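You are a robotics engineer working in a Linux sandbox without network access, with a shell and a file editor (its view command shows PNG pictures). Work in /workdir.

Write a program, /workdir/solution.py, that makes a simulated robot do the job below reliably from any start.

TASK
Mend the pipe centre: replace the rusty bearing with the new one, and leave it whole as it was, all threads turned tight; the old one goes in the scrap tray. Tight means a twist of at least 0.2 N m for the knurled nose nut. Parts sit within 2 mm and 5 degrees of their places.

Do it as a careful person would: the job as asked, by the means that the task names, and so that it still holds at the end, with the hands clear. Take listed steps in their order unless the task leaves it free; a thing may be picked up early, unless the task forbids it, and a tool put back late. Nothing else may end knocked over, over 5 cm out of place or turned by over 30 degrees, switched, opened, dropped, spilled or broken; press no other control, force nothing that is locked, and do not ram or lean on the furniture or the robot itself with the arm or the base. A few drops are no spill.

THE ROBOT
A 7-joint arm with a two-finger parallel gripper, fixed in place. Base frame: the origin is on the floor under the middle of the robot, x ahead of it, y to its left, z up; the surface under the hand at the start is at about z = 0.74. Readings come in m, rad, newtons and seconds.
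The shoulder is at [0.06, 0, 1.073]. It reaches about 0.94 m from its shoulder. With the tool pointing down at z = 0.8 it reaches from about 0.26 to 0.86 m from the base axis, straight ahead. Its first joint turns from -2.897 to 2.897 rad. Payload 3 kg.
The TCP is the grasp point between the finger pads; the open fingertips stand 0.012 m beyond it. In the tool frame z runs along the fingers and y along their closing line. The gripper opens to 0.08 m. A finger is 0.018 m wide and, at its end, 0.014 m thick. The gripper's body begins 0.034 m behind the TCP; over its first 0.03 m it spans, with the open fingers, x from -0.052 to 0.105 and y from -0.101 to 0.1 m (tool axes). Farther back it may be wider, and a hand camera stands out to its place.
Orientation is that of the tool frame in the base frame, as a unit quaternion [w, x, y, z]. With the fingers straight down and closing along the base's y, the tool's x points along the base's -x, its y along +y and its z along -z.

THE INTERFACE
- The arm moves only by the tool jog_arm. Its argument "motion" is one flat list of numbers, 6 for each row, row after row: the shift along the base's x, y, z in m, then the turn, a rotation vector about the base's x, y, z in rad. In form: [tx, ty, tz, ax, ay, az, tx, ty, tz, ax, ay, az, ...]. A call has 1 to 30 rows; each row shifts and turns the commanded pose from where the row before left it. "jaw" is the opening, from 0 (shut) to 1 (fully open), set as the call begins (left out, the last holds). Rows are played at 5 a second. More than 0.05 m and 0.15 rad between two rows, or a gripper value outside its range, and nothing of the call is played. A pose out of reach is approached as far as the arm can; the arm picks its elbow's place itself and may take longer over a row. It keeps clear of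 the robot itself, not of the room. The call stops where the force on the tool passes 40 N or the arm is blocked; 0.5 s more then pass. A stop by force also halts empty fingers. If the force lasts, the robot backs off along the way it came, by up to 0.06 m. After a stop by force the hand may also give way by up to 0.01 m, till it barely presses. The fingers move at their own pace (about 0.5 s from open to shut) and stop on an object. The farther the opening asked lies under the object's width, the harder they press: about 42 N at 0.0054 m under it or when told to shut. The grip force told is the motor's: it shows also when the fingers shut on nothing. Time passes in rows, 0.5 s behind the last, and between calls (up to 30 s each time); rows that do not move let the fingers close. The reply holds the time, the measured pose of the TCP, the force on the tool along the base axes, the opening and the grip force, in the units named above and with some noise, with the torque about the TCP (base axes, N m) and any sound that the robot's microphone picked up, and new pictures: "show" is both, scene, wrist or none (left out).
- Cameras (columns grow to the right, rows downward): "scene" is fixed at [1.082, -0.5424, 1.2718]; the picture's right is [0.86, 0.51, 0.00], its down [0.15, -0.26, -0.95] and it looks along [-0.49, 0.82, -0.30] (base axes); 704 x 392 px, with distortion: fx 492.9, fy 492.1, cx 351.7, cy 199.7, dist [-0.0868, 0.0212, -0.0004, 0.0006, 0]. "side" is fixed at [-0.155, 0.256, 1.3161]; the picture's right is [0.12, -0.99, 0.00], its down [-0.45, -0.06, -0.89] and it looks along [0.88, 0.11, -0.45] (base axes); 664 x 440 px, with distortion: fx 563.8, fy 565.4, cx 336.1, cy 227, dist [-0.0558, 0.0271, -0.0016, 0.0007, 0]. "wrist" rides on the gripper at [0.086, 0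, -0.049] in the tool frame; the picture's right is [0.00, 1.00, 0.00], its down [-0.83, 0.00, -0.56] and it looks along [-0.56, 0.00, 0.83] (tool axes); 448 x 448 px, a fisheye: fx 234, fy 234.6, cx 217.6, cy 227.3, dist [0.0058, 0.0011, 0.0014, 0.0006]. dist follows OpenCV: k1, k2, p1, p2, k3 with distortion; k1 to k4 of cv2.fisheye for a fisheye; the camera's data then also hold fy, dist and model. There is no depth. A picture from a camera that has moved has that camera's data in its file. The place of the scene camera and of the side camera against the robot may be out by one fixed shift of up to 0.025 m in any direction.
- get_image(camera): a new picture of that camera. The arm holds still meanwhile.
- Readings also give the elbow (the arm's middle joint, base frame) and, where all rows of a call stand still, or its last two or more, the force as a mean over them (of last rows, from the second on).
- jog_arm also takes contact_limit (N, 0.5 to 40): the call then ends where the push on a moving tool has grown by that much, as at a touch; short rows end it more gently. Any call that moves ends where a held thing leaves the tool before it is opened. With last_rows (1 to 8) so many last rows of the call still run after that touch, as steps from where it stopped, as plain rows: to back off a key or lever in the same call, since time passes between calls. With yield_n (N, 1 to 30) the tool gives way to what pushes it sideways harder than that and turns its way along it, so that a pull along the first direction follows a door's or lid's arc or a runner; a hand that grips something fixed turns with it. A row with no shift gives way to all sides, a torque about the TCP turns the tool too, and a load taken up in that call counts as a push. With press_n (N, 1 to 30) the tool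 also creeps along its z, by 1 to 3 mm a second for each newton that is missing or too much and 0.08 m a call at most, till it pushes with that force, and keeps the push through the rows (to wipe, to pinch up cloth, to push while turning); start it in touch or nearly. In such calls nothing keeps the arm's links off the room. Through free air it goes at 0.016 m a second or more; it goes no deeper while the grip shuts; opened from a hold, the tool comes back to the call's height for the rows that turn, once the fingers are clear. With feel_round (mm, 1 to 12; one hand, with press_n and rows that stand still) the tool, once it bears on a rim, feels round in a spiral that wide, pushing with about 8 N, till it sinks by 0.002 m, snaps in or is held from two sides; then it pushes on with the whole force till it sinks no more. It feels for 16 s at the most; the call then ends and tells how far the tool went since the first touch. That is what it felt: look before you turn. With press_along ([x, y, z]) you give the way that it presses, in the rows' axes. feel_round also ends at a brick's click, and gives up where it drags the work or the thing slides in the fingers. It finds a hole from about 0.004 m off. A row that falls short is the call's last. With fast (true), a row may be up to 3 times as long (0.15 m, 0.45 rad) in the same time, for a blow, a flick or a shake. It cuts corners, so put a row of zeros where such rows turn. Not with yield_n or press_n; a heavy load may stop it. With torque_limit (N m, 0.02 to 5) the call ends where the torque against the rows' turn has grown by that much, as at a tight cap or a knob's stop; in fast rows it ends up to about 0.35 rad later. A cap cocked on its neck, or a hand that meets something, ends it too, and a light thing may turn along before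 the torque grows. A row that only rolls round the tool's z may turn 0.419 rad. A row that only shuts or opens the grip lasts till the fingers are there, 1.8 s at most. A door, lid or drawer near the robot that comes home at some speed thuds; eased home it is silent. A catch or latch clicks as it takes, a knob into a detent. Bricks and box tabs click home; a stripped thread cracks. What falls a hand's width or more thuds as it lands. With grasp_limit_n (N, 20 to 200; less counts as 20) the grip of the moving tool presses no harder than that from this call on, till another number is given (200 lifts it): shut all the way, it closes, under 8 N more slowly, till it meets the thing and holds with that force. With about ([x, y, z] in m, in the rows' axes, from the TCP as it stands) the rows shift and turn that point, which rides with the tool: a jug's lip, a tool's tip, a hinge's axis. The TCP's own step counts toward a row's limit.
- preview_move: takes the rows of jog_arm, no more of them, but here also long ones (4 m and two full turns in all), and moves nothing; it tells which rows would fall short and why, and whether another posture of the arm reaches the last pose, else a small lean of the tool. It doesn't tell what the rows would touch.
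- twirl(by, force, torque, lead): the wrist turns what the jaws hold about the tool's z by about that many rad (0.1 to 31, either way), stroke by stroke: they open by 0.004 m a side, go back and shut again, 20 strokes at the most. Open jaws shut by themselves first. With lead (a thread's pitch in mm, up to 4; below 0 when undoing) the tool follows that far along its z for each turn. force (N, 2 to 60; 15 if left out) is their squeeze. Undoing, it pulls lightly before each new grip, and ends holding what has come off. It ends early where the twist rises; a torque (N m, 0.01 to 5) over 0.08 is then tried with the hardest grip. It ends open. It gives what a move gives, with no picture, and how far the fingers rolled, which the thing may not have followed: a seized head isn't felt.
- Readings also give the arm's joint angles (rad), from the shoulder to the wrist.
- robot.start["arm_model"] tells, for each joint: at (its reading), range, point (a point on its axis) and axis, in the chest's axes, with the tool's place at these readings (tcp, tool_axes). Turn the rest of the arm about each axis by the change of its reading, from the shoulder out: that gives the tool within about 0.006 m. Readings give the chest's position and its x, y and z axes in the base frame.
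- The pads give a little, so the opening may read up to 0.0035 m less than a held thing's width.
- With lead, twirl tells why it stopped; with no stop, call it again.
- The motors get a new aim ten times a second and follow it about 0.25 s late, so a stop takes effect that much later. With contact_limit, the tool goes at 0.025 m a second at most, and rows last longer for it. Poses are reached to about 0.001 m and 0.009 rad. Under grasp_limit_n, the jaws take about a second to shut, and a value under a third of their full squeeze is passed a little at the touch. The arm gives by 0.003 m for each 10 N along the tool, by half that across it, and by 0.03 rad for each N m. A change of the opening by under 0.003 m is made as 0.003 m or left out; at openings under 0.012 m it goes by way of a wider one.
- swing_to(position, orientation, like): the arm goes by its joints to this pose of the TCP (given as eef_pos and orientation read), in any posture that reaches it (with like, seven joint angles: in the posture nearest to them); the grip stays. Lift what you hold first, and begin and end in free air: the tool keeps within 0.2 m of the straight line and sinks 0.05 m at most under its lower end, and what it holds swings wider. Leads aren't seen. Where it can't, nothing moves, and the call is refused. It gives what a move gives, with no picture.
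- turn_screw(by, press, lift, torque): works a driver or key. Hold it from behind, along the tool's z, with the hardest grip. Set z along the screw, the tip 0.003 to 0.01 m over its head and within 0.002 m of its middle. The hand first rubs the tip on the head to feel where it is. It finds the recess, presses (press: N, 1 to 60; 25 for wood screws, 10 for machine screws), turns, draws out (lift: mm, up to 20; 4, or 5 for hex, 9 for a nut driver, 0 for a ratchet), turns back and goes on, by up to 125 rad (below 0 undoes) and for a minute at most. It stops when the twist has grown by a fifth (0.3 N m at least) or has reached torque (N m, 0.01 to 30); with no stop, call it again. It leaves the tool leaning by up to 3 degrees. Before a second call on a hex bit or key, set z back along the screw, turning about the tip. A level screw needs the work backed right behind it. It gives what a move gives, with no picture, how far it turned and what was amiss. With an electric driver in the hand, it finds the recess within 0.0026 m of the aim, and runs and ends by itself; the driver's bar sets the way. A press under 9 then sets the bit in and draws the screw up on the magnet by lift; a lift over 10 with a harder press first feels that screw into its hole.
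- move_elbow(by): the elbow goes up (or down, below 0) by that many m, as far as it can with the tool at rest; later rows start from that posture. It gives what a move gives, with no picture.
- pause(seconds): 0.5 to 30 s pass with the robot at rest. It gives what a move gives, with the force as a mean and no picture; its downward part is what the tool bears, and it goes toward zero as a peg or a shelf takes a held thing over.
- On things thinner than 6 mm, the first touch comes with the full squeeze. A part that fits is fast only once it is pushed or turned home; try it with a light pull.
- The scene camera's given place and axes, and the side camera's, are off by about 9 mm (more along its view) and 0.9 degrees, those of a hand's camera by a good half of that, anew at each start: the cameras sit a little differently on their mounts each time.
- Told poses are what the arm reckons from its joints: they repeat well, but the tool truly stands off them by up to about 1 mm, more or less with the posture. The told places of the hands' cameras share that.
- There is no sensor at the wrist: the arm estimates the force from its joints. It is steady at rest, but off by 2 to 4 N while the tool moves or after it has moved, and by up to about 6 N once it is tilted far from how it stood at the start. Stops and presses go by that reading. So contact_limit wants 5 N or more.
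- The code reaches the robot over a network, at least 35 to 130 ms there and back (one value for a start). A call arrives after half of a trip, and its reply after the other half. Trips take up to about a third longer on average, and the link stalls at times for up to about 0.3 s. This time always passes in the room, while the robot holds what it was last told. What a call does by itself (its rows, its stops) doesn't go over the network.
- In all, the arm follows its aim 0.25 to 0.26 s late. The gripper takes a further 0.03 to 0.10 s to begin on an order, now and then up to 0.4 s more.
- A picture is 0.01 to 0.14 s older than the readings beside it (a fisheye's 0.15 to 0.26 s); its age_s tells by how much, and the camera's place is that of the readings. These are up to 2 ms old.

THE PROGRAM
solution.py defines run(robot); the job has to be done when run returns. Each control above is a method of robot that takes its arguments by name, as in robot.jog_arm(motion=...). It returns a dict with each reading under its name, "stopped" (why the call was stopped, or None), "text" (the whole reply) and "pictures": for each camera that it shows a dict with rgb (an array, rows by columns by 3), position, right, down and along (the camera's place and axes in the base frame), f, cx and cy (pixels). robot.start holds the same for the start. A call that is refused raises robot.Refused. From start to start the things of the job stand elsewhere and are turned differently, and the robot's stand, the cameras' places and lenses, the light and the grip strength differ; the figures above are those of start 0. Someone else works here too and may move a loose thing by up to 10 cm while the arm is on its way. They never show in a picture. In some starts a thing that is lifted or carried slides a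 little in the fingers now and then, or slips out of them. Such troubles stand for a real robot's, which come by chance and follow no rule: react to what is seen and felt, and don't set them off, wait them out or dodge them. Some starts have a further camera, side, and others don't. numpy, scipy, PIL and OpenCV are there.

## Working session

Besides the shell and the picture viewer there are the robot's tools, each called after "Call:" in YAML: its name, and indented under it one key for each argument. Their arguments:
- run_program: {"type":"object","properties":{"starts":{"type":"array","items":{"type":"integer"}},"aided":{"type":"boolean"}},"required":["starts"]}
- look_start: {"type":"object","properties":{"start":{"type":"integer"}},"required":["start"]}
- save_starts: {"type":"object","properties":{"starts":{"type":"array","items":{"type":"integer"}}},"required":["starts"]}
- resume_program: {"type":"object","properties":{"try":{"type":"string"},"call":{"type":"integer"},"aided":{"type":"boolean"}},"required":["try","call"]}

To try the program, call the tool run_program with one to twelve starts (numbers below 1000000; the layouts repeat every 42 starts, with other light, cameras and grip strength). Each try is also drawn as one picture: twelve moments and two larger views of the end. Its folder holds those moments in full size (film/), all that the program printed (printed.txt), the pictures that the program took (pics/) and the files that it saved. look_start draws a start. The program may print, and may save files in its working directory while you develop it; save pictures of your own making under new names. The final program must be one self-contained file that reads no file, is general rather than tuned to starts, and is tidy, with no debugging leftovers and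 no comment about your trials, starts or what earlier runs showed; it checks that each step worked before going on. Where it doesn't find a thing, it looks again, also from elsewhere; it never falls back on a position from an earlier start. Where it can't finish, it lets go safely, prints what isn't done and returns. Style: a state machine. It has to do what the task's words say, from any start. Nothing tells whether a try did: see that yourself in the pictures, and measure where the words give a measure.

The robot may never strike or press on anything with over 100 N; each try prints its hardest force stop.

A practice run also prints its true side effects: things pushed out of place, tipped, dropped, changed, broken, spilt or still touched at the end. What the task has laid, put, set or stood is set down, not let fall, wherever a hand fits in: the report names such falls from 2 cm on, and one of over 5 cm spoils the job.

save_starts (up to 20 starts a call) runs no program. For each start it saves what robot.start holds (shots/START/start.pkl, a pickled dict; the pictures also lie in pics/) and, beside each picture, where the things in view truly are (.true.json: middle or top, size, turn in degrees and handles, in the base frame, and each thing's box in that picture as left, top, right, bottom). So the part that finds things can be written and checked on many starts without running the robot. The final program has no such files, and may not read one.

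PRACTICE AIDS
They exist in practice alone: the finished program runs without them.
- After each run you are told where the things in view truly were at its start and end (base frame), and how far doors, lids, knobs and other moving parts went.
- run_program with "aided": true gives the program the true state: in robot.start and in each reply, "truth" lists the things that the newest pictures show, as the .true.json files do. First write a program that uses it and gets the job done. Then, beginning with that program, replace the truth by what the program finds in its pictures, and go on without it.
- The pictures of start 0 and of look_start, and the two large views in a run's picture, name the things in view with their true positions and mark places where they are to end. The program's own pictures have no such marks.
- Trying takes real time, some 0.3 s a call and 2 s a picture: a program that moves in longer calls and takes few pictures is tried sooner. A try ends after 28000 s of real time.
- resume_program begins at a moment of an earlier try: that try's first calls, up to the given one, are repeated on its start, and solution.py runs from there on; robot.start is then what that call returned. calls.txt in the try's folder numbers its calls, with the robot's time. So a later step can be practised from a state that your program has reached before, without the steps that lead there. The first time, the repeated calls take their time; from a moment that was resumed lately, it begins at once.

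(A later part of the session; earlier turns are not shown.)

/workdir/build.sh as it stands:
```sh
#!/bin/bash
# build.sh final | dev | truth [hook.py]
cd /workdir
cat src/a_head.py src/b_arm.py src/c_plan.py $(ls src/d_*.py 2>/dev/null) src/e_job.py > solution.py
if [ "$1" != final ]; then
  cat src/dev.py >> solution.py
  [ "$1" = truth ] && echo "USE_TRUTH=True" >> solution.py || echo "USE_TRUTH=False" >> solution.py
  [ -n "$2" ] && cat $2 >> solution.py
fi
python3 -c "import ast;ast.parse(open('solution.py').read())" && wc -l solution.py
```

Call:
run_program:
  starts: [2002,31337,60013,500018,211,217,219,222,236,246,166,208]

```text
start 2002: the program ran to its end; ended at 829 s after 577 calls; force stops 0; side effects: none; picture: runs/029_start2002/film.png
truly, at the start (base frame, m): new bearing middle [0.368, 0.713, 0.746], turned -30.0 degrees; centre cone middle [0.417, 0.629, 0.802], turned -45.0 degrees; retaining collar middle [0.417, 0.629, 0.828], turned -45.0 degrees; knurled nose nut middle [0.417, 0.629, 0.838], turned -45.0 degrees; centre scrap top [0.475, 0.402, 0.744], turned -48.0 degrees; scrap tray middle [0.475, 0.402, 0.752], turned -48.0 degrees
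truly, at the end (base frame, m): new bearing middle [0.417, 0.63, 0.79], turned -51.0 degrees; centre cone middle [0.417, 0.629, 0.802], turned -30.0 degrees; retaining collar middle [0.417, 0.629, 0.828], turned -63.0 degrees; knurled nose nut middle [0.417, 0.629, 0.838], turned -40.0 degrees; rusty bearing middle [0.471, 0.406, 0.75], turned 179.0 degrees; centre scrap top [0.475, 0.402, 0.744], turned -48.0 degrees; leaflet middle [0.566, 0.751, 0.873], turned -38.0 degrees; scrap tray middle [0.475, 0.402, 0.752], turned -48.0 degrees
The nose nut holds against 0.21 N m.
Done: the pipe centre is mended.

start 31337: the program ran to its end; ended at 742 s after 558 calls; force stops 0; side effects: none; picture: runs/029_start31337/film.png
truly, at the start (base frame, m): new bearing middle [0.297, 0.714, 0.746], turned 176.0 degrees; centre cone middle [0.417, 0.559, 0.802], turned -45.0 degrees; retaining collar middle [0.417, 0.559, 0.828], turned -45.0 degrees; knurled nose nut middle [0.417, 0.559, 0.838], turned -45.0 degrees; centre scrap top [0.554, 0.27, 0.744], turned -16.0 degrees; scrap tray middle [0.554, 0.27, 0.752], turned -16.0 degrees
truly, at the end (base frame, m): new bearing middle [0.418, 0.559, 0.79], turned 177.0 degrees; centre cone middle [0.418, 0.558, 0.802], turned -90.0 degrees; retaining collar middle [0.417, 0.559, 0.828], turned -63.0 degrees; knurled nose nut middle [0.417, 0.559, 0.838], turned 0.0 degrees; rusty bearing middle [0.55, 0.275, 0.75], turned -133.0 degrees; centre scrap top [0.554, 0.27, 0.744], turned -16.0 degrees; leaflet middle [0.545, 0.821, 0.873], turned -31.0 degrees; scrap tray middle [0.554, 0.27, 0.752], turned -16.0 degrees
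The nose nut holds against 0.34 N m.
Done: the pipe centre is mended.

start 60013: the program ran to its end; ended at 828 s after 563 calls; force stops 0; side effects: none; picture: runs/029_start60013/film.png
truly, at the start (base frame, m): new bearing middle [0.616, 0.23, 0.746], turned 88.0 degrees; centre cone middle [0.64, 0.1, 0.802], turned -90.0 degrees; retaining collar middle [0.64, 0.1, 0.828], turned -90.0 degrees; knurled nose nut middle [0.64, 0.1, 0.838], turned -90.0 degrees; centre scrap top [0.651, -0.19, 0.744], turned -119.0 degrees
truly, at the end (base frame, m): new bearing middle [0.64, 0.1, 0.79], turned 91.0 degrees; centre cone middle [0.64, 0.1, 0.802], turned -89.0 degrees; retaining collar middle [0.64, 0.099, 0.828], turned -154.0 degrees; knurled nose nut middle [0.64, 0.1, 0.838], turned 44.0 degrees; rusty bearing middle [0.653, -0.182, 0.75], turned 154.0 degrees; centre scrap top [0.651, -0.19, 0.744], turned -119.0 degrees; leaflet middle [0.922, 0.175, 0.873], turned -103.0 degrees; scrap tray middle [0.651, -0.19, 0.752], turned -119.0 degrees
The nose nut holds against 0.32 N m.
Done: the pipe centre is mended.

start 500018: the program ran to its end; ended at 817 s after 567 calls; force stops 0; side effects: none; picture: runs/029_start500018/film.png
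truly, at the start (base frame, m): new bearing middle [0.384, 0.702, 0.746], turned 140.0 degrees; centre cone middle [0.488, 0.629, 0.802], turned -45.0 degrees; retaining collar middle [0.488, 0.629, 0.828], turned -45.0 degrees; knurled nose nut middle [0.488, 0.629, 0.838], turned -45.0 degrees; centre scrap top [0.79, 0.407, 0.744], turned -8.0 degrees
truly, at the end (base frame, m): new bearing middle [0.488, 0.629, 0.79], turned 146.0 degrees; centre cone middle [0.488, 0.629, 0.802], turned -45.0 degrees; retaining collar middle [0.487, 0.629, 0.828], turned 48.0 degrees; knurled nose nut middle [0.488, 0.629, 0.838], turned -142.0 degrees; rusty bearing middle [0.788, 0.409, 0.75], turned -27.0 degrees; centre scrap top [0.79, 0.407, 0.744], turned -8.0 degrees; leaflet middle [0.728, 0.836, 0.873], turned -39.0 degrees; scrap tray middle [0.79, 0.407, 0.752], turned -8.0 degrees
park, collar: it slipped out of the fingers
park, small bearing: it slipped out of the fingers
The nose nut holds against 0.25 N m.
Done: the pipe centre is mended.

start 211: the program ran to its end; ended at 844 s after 575 calls; force stops 0; side effects: none; picture: runs/029_start211/film.png
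truly, at the start (base frame, m): new bearing middle [0.439, 0.795, 0.746], turned -98.0 degrees; centre cone middle [0.488, 0.488, 0.802], turned -45.0 degrees; retaining collar middle [0.488, 0.488, 0.828], turned -45.0 degrees; knurled nose nut middle [0.488, 0.488, 0.838], turned -45.0 degrees; centre scrap top [0.663, 0.34, 0.744], turned -6.0 degrees
truly, at the end (base frame, m): new bearing middle [0.488, 0.488, 0.79], turned -8.0 degrees; centre cone middle [0.488, 0.488, 0.802], turned -121.0 degrees; retaining collar middle [0.489, 0.488, 0.828], turned -33.0 degrees; knurled nose nut middle [0.488, 0.488, 0.838], turned -116.0 degrees; rusty bearing middle [0.666, 0.342, 0.75], turned -51.0 degrees; centre scrap top [0.663, 0.34, 0.744], turned -6.0 degrees; leaflet middle [0.706, 0.589, 0.873], turned -47.0 degrees; scrap tray middle [0.663, 0.34, 0.752], turned -6.0 degrees
The nose nut holds against 0.22 N m.
Done: the pipe centre is mended.

start 217: the program ran to its end; ended at 799 s after 576 calls; force stops 0; side effects: none; picture: runs/029_start217/film.png
truly, at the start (base frame, m): new bearing middle [0.533, 0.395, 0.746], turned 76.0 degrees; centre cone middle [0.573, 0.502, 0.802], turned 135.0 degrees; retaining collar middle [0.573, 0.502, 0.828], turned 135.0 degrees; knurled nose nut middle [0.573, 0.502, 0.838], turned 135.0 degrees; centre scrap top [0.288, 0.718, 0.744], turned 143.0 degrees; shim case middle [0.007, 0.573, 0.757], turned 129.0 degrees; leaflet middle [0.428, 0.264, 0.873], turned 140.0 degrees
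truly, at the end (base frame, m): new bearing middle [0.573, 0.502, 0.79], turned 6.0 degrees; centre cone middle [0.573, 0.502, 0.802], turned 105.0 degrees; retaining collar middle [0.572, 0.502, 0.828], turned 117.0 degrees; knurled nose nut middle [0.573, 0.502, 0.838], turned -7.0 degrees; rusty bearing middle [0.288, 0.723, 0.75], turned 73.0 degrees; centre scrap top [0.288, 0.718, 0.744], turned 143.0 degrees; leaflet middle [0.428, 0.264, 0.873], turned 140.0 degrees; scrap tray middle [0.288, 0.718, 0.752], turned 143.0 degrees
The nose nut holds against 0.23 N m.
Done: the pipe centre is mended.

start 219: the program ran to its end; ended at 756 s after 551 calls; force stops 0; side effects: none; picture: runs/029_start219/film.png
truly, at the start (base frame, m): new bearing middle [0.59, 0.302, 0.746], turned -47.0 degrees; centre cone middle [0.64, 0.0, 0.802], turned -90.0 degrees; retaining collar middle [0.64, 0.0, 0.828], turned -90.0 degrees; knurled nose nut middle [0.64, 0.0, 0.838], turned -90.0 degrees; centre scrap top [0.544, -0.286, 0.744], turned -69.0 degrees
truly, at the end (base frame, m): new bearing middle [0.64, 0.0, 0.79], turned -47.0 degrees; centre cone middle [0.64, 0.0, 0.802], turned -105.0 degrees; retaining collar middle [0.64, 0.0, 0.828], turned -108.0 degrees; knurled nose nut middle [0.64, 0.0, 0.838], turned 126.0 degrees; rusty bearing middle [0.549, -0.283, 0.75], turned -106.0 degrees; centre scrap top [0.544, -0.286, 0.744], turned -69.0 degrees; leaflet middle [0.845, -0.108, 0.873], turned -84.0 degrees; scrap tray middle [0.544, -0.286, 0.752], turned -69.0 degrees
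The nose nut holds against 0.25 N m.
Done: the pipe centre is mended.

start 222: the program ran to its end; ended at 915 s after 636 calls; force stops 1, the hardest at 40 N; side effects: none; picture: runs/029_start222/film.png
truly, at the start (base frame, m): new bearing middle [0.237, 0.82, 0.746], turned 52.0 degrees; centre cone middle [0.417, 0.559, 0.802], turned -45.0 degrees; retaining collar middle [0.417, 0.559, 0.828], turned -45.0 degrees; knurled nose nut middle [0.417, 0.559, 0.838], turned -45.0 degrees; centre scrap top [0.554, 0.355, 0.744], turned -10.0 degrees
truly, at the end (base frame, m): new bearing middle [0.417, 0.559, 0.79], turned 2.0 degrees; bearing spacer middle [0.417, 0.558, 0.802], turned -15.0 degrees; small front bearing middle [0.417, 0.559, 0.813], turned -30.0 degrees; centre cone middle [0.277, 0.539, 0.76], turned -80.0 degrees; retaining collar middle [0.357, 0.419, 0.744], turned -33.0 degrees; knurled nose nut middle [0.357, 0.699, 0.746], turned 52.0 degrees; rusty bearing middle [0.558, 0.36, 0.75], turned -24.0 degrees; centre scrap top [0.554, 0.355, 0.744], turned -10.0 degrees; leaflet middle [0.558, 0.791, 0.873], turned -50.0 degrees; scrap tray middle [0.554, 0.355, 0.752], turned -10.0 degrees
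unscrew, nose nut: the nut does not come off
seat, small bearing: it stands 1.8 mm above its seat
seat, small bearing: a move was stopped: stopped in row 5: the force on the tool passed its limit at 40 N (the readings are from after the stop); the commanded pose is now the measured one
seat, small bearing: it stands 1.9 mm above its seat
seat, small bearing: it stands 2.1 mm above its seat
seat, small bearing: it stands 1.8 mm above its seat
seat, small bearing: it stands 1.8 mm above its seat
seat, small bearing: it stands 1.9 mm above its seat
seat, small bearing: it stands 2.0 mm above its seat
Not done: the cone is not in its place; the collar is not in its place; the nose nut is not in its place; the nose nut is not tight

start 236: the program ran to its end; ended at 805 s after 581 calls; force stops 0; side effects: none; picture: runs/029_start236/film.png
truly, at the start (base frame, m): new bearing middle [0.364, 0.66, 0.746], turned -169.0 degrees; centre cone middle [0.629, 0.559, 0.802], turned -45.0 degrees; retaining collar middle [0.629, 0.559, 0.828], turned -45.0 degrees; knurled nose nut middle [0.629, 0.559, 0.838], turned -45.0 degrees; centre scrap top [0.763, 0.3, 0.744], turned -61.0 degrees
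truly, at the end (base frame, m): new bearing middle [0.629, 0.559, 0.79], turned -168.0 degrees; centre cone middle [0.629, 0.559, 0.802], turned -60.0 degrees; retaining collar middle [0.63, 0.559, 0.828], turned -48.0 degrees; knurled nose nut middle [0.629, 0.559, 0.838], turned -166.0 degrees; rusty bearing middle [0.756, 0.304, 0.75], turned 161.0 degrees; centre scrap top [0.763, 0.3, 0.744], turned -61.0 degrees; leaflet middle [0.842, 0.695, 0.873], turned -47.0 degrees; scrap tray middle [0.763, 0.3, 0.752], turned -61.0 degrees
fetch, new bearing: the jaws shut to 0 mm, which is not the new bearing
The nose nut holds against 0.23 N m.
Done: the pipe centre is mended.

start 246: the program ran to its end; ended at 827 s after 573 calls; force stops 0; side effects: none; picture: runs/029_start246/film.png
truly, at the start (base frame, m): new bearing middle [0.665, 0.561, 0.746], turned -54.0 degrees; centre cone middle [0.594, 0.523, 0.802], turned -45.0 degrees; retaining collar middle [0.594, 0.523, 0.828], turned -45.0 degrees; knurled nose nut middle [0.594, 0.523, 0.838], turned -45.0 degrees; centre scrap top [0.735, 0.303, 0.744], turned -30.0 degrees
truly, at the end (base frame, m): new bearing middle [0.594, 0.524, 0.79], turned -158.0 degrees; centre cone middle [0.594, 0.524, 0.802], turned -75.0 degrees; retaining collar middle [0.593, 0.523, 0.828], turned -49.0 degrees; knurled nose nut middle [0.594, 0.523, 0.838], turned -128.0 degrees; rusty bearing middle [0.734, 0.307, 0.75], turned -125.0 degrees; centre scrap top [0.735, 0.303, 0.744], turned -30.0 degrees; leaflet middle [0.838, 0.675, 0.873], turned -64.0 degrees; scrap tray middle [0.735, 0.303, 0.752], turned -30.0 degrees
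The nose nut holds against 0.29 N m.
Done: the pipe centre is mended.

start 166: the program ran to its end; ended at 839 s after 600 calls; force stops 0; side effects: none; picture: runs/029_start166/film.png
truly, at the start (base frame, m): new bearing middle [0.624, 0.617, 0.746], turned 163.0 degrees; centre cone middle [0.559, 0.559, 0.802], turned -45.0 degrees; retaining collar middle [0.559, 0.559, 0.828], turned -45.0 degrees; knurled nose nut middle [0.559, 0.559, 0.838], turned -45.0 degrees; centre scrap top [0.733, 0.27, 0.744], turned -75.0 degrees
truly, at the end (base frame, m): new bearing middle [0.559, 0.559, 0.79], turned -168.0 degrees; centre cone middle [0.559, 0.559, 0.802], turned -45.0 degrees; retaining collar middle [0.559, 0.559, 0.828], turned -63.0 degrees; knurled nose nut middle [0.559, 0.559, 0.838], turned -117.0 degrees; rusty bearing middle [0.728, 0.278, 0.75], turned -160.0 degrees; centre scrap top [0.733, 0.27, 0.744], turned -75.0 degrees; leaflet middle [0.799, 0.645, 0.873], turned -46.0 degrees; scrap tray middle [0.733, 0.27, 0.752], turned -75.0 degrees
fetch_awkward, new bearing: it slipped out of the fingers
The nose nut holds against 0.35 N m.
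Done: the pipe centre is mended.

start 208: the program ran to its end; ended at 885 s after 609 calls; force stops 0; side effects: none; picture: runs/029_start208/film.png
truly, at the start (base frame, m): new bearing middle [0.624, 0.616, 0.746], turned 163.0 degrees; centre cone middle [0.559, 0.558, 0.802], turned -45.0 degrees; retaining collar middle [0.559, 0.558, 0.828], turned -45.0 degrees; knurled nose nut middle [0.559, 0.558, 0.838], turned -45.0 degrees; centre scrap top [0.733, 0.27, 0.744], turned -75.0 degrees; scrap tray middle [0.733, 0.27, 0.752], turned -75.0 degrees
truly, at the end (base frame, m): new bearing middle [0.559, 0.559, 0.79], turned 59.0 degrees; centre cone middle [0.558, 0.559, 0.802], turned -49.0 degrees; retaining collar middle [0.559, 0.559, 0.828], turned -65.0 degrees; knurled nose nut middle [0.559, 0.558, 0.838], turned 89.0 degrees; rusty bearing middle [0.729, 0.274, 0.75], turned -41.0 degrees; centre scrap top [0.733, 0.27, 0.744], turned -75.0 degrees; leaflet middle [0.799, 0.645, 0.873], turned -46.0 degrees; scrap tray middle [0.733, 0.27, 0.752], turned -75.0 degrees
lift_off, cone: it slipped out of the fingers
The nose nut holds against 0.27 N m.
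Done: the pipe centre is mended.
```

```bash
cd /workdir; ./build.sh dev; cat stat1.py | head -20
```

```text
1627 solution.py
import re,sys,glob,collections
for d in sys.argv[1:]:
    L=open(d+'/log.txt').read().split('\n'); lvl=float(L[-2].split('level')[1]); o=[d[-8:]]; last=collections.OrderedDict(); n=0; feel=[]
    hold={'new':.016,'spacer':.0142,'small':.0142,'cone':.0265,'collar':.0138,'nose':.0142}
    for l in L:
        m=re.match(r'\d+ t\d+ (\S+)\[(\w+)\] n\d+ p\S+,\S+,(\S+) ',l)
        if not m: continue
        if m[1]=='fit.lower': last[m[2]]=1000*(float(m[3])-lvl-hold[m[2]])
        if m[1]=='fit.rest': feel.append(m[2])
        if m[1]=='start_nut.roll': n+=1
        if m[1]=='start_nut.press': z=1000*(float(m[3])-lvl-.0142)
        if m[1]=='seat.feel_top.press': last['S'+m[2][:2]]=1000*(float(m[3])-lvl-.0123)
        if m[1]=='tighten.feel_top.press': last['Sno']=1000*(float(m[3])-lvl-.0123)
    print(*o,*['%s %.1f'%(k[:3],v) for k,v in last.items()],'starts',n,feel)
```

Call:
run_program:
  starts: [222]
  aided: true

```text
start 222: the program ran to its end; ended at 3096 s after 2218 calls; force stops 0; side effects: none; picture: runs/030_start222/film.png
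truly, at the start (base frame, m): new bearing middle [0.237, 0.82, 0.746], turned 52.0 degrees; centre cone middle [0.417, 0.559, 0.802], turned -45.0 degrees; retaining collar middle [0.417, 0.559, 0.828], turned -45.0 degrees; knurled nose nut middle [0.417, 0.559, 0.838], turned -45.0 degrees; centre scrap top [0.554, 0.355, 0.744], turned -10.0 degrees
truly, at the end (base frame, m): new bearing middle [0.417, 0.559, 0.79], turned 123.0 degrees; centre cone middle [0.417, 0.559, 0.802], turned -117.0 degrees; retaining collar middle [0.417, 0.558, 0.828], turned 92.0 degrees; knurled nose nut middle [0.417, 0.559, 0.838], turned 42.0 degrees; rusty bearing middle [0.548, 0.362, 0.75], turned -113.0 degrees; centre scrap top [0.554, 0.355, 0.744], turned -10.0 degrees; leaflet middle [0.558, 0.791, 0.873], turned -50.0 degrees; scrap tray middle [0.554, 0.355, 0.752], turned -10.0 degrees
#155 unscrew, nose nut: the nut does not come off
#420 seat, small bearing: it stands 1.8 mm above its seat
#435 seat, small bearing: it stands 1.7 mm above its seat
#499 seat, small bearing: it stands 1.4 mm above its seat
#547 seat, cone: it stands 1.9 mm above its seat
#558 seat, cone: it stands 1.8 mm above its seat
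#612 seat, cone: it stands 1.4 mm above its seat
#801 tighten, nose nut: it stands 1.5 mm above its seat
#923 unscrew, nose nut: the nut does not come off
#1167 tighten, nose nut: it stands 1.4 mm above its seat
#1442 tighten, nose nut: it stands 1.3 mm above its seat
#1564 unscrew, nose nut: the nut does not come off
#1694 unscrew, nose nut: the nut does not come off
#1824 unscrew, nose nut: the nut does not come off
#1954 unscrew, nose nut: the nut does not come off
#2084 unscrew, nose nut: the nut does not come off
#2214 unscrew, nose nut: the nut does not come off
#2218 Not done: the nose nut is not tight
```

```bash
cd /workdir && wc -l src/*.py && cat lg.sh
```

```text
  130 src/a_head.py
  147 src/b_arm.py
  165 src/c_plan.py
  366 src/d_vision.py
   60 src/dev.py
  758 src/e_job.py
 1626 total
#!/bin/bash
# lg.sh run_dir regex : compact log lines
grep -E "$2" $1/log.txt | awk '{ if ($1 ~ /^[0-9]+$/) { split($5,p,","); s=""; for(i=14;i<=NF&&i<=22;i++) s=s" "$i; print $1,$3,"z"p[3],$6,$8,$9,$11,substr(s,1,60)} else print substr($0,1,200)}'
```

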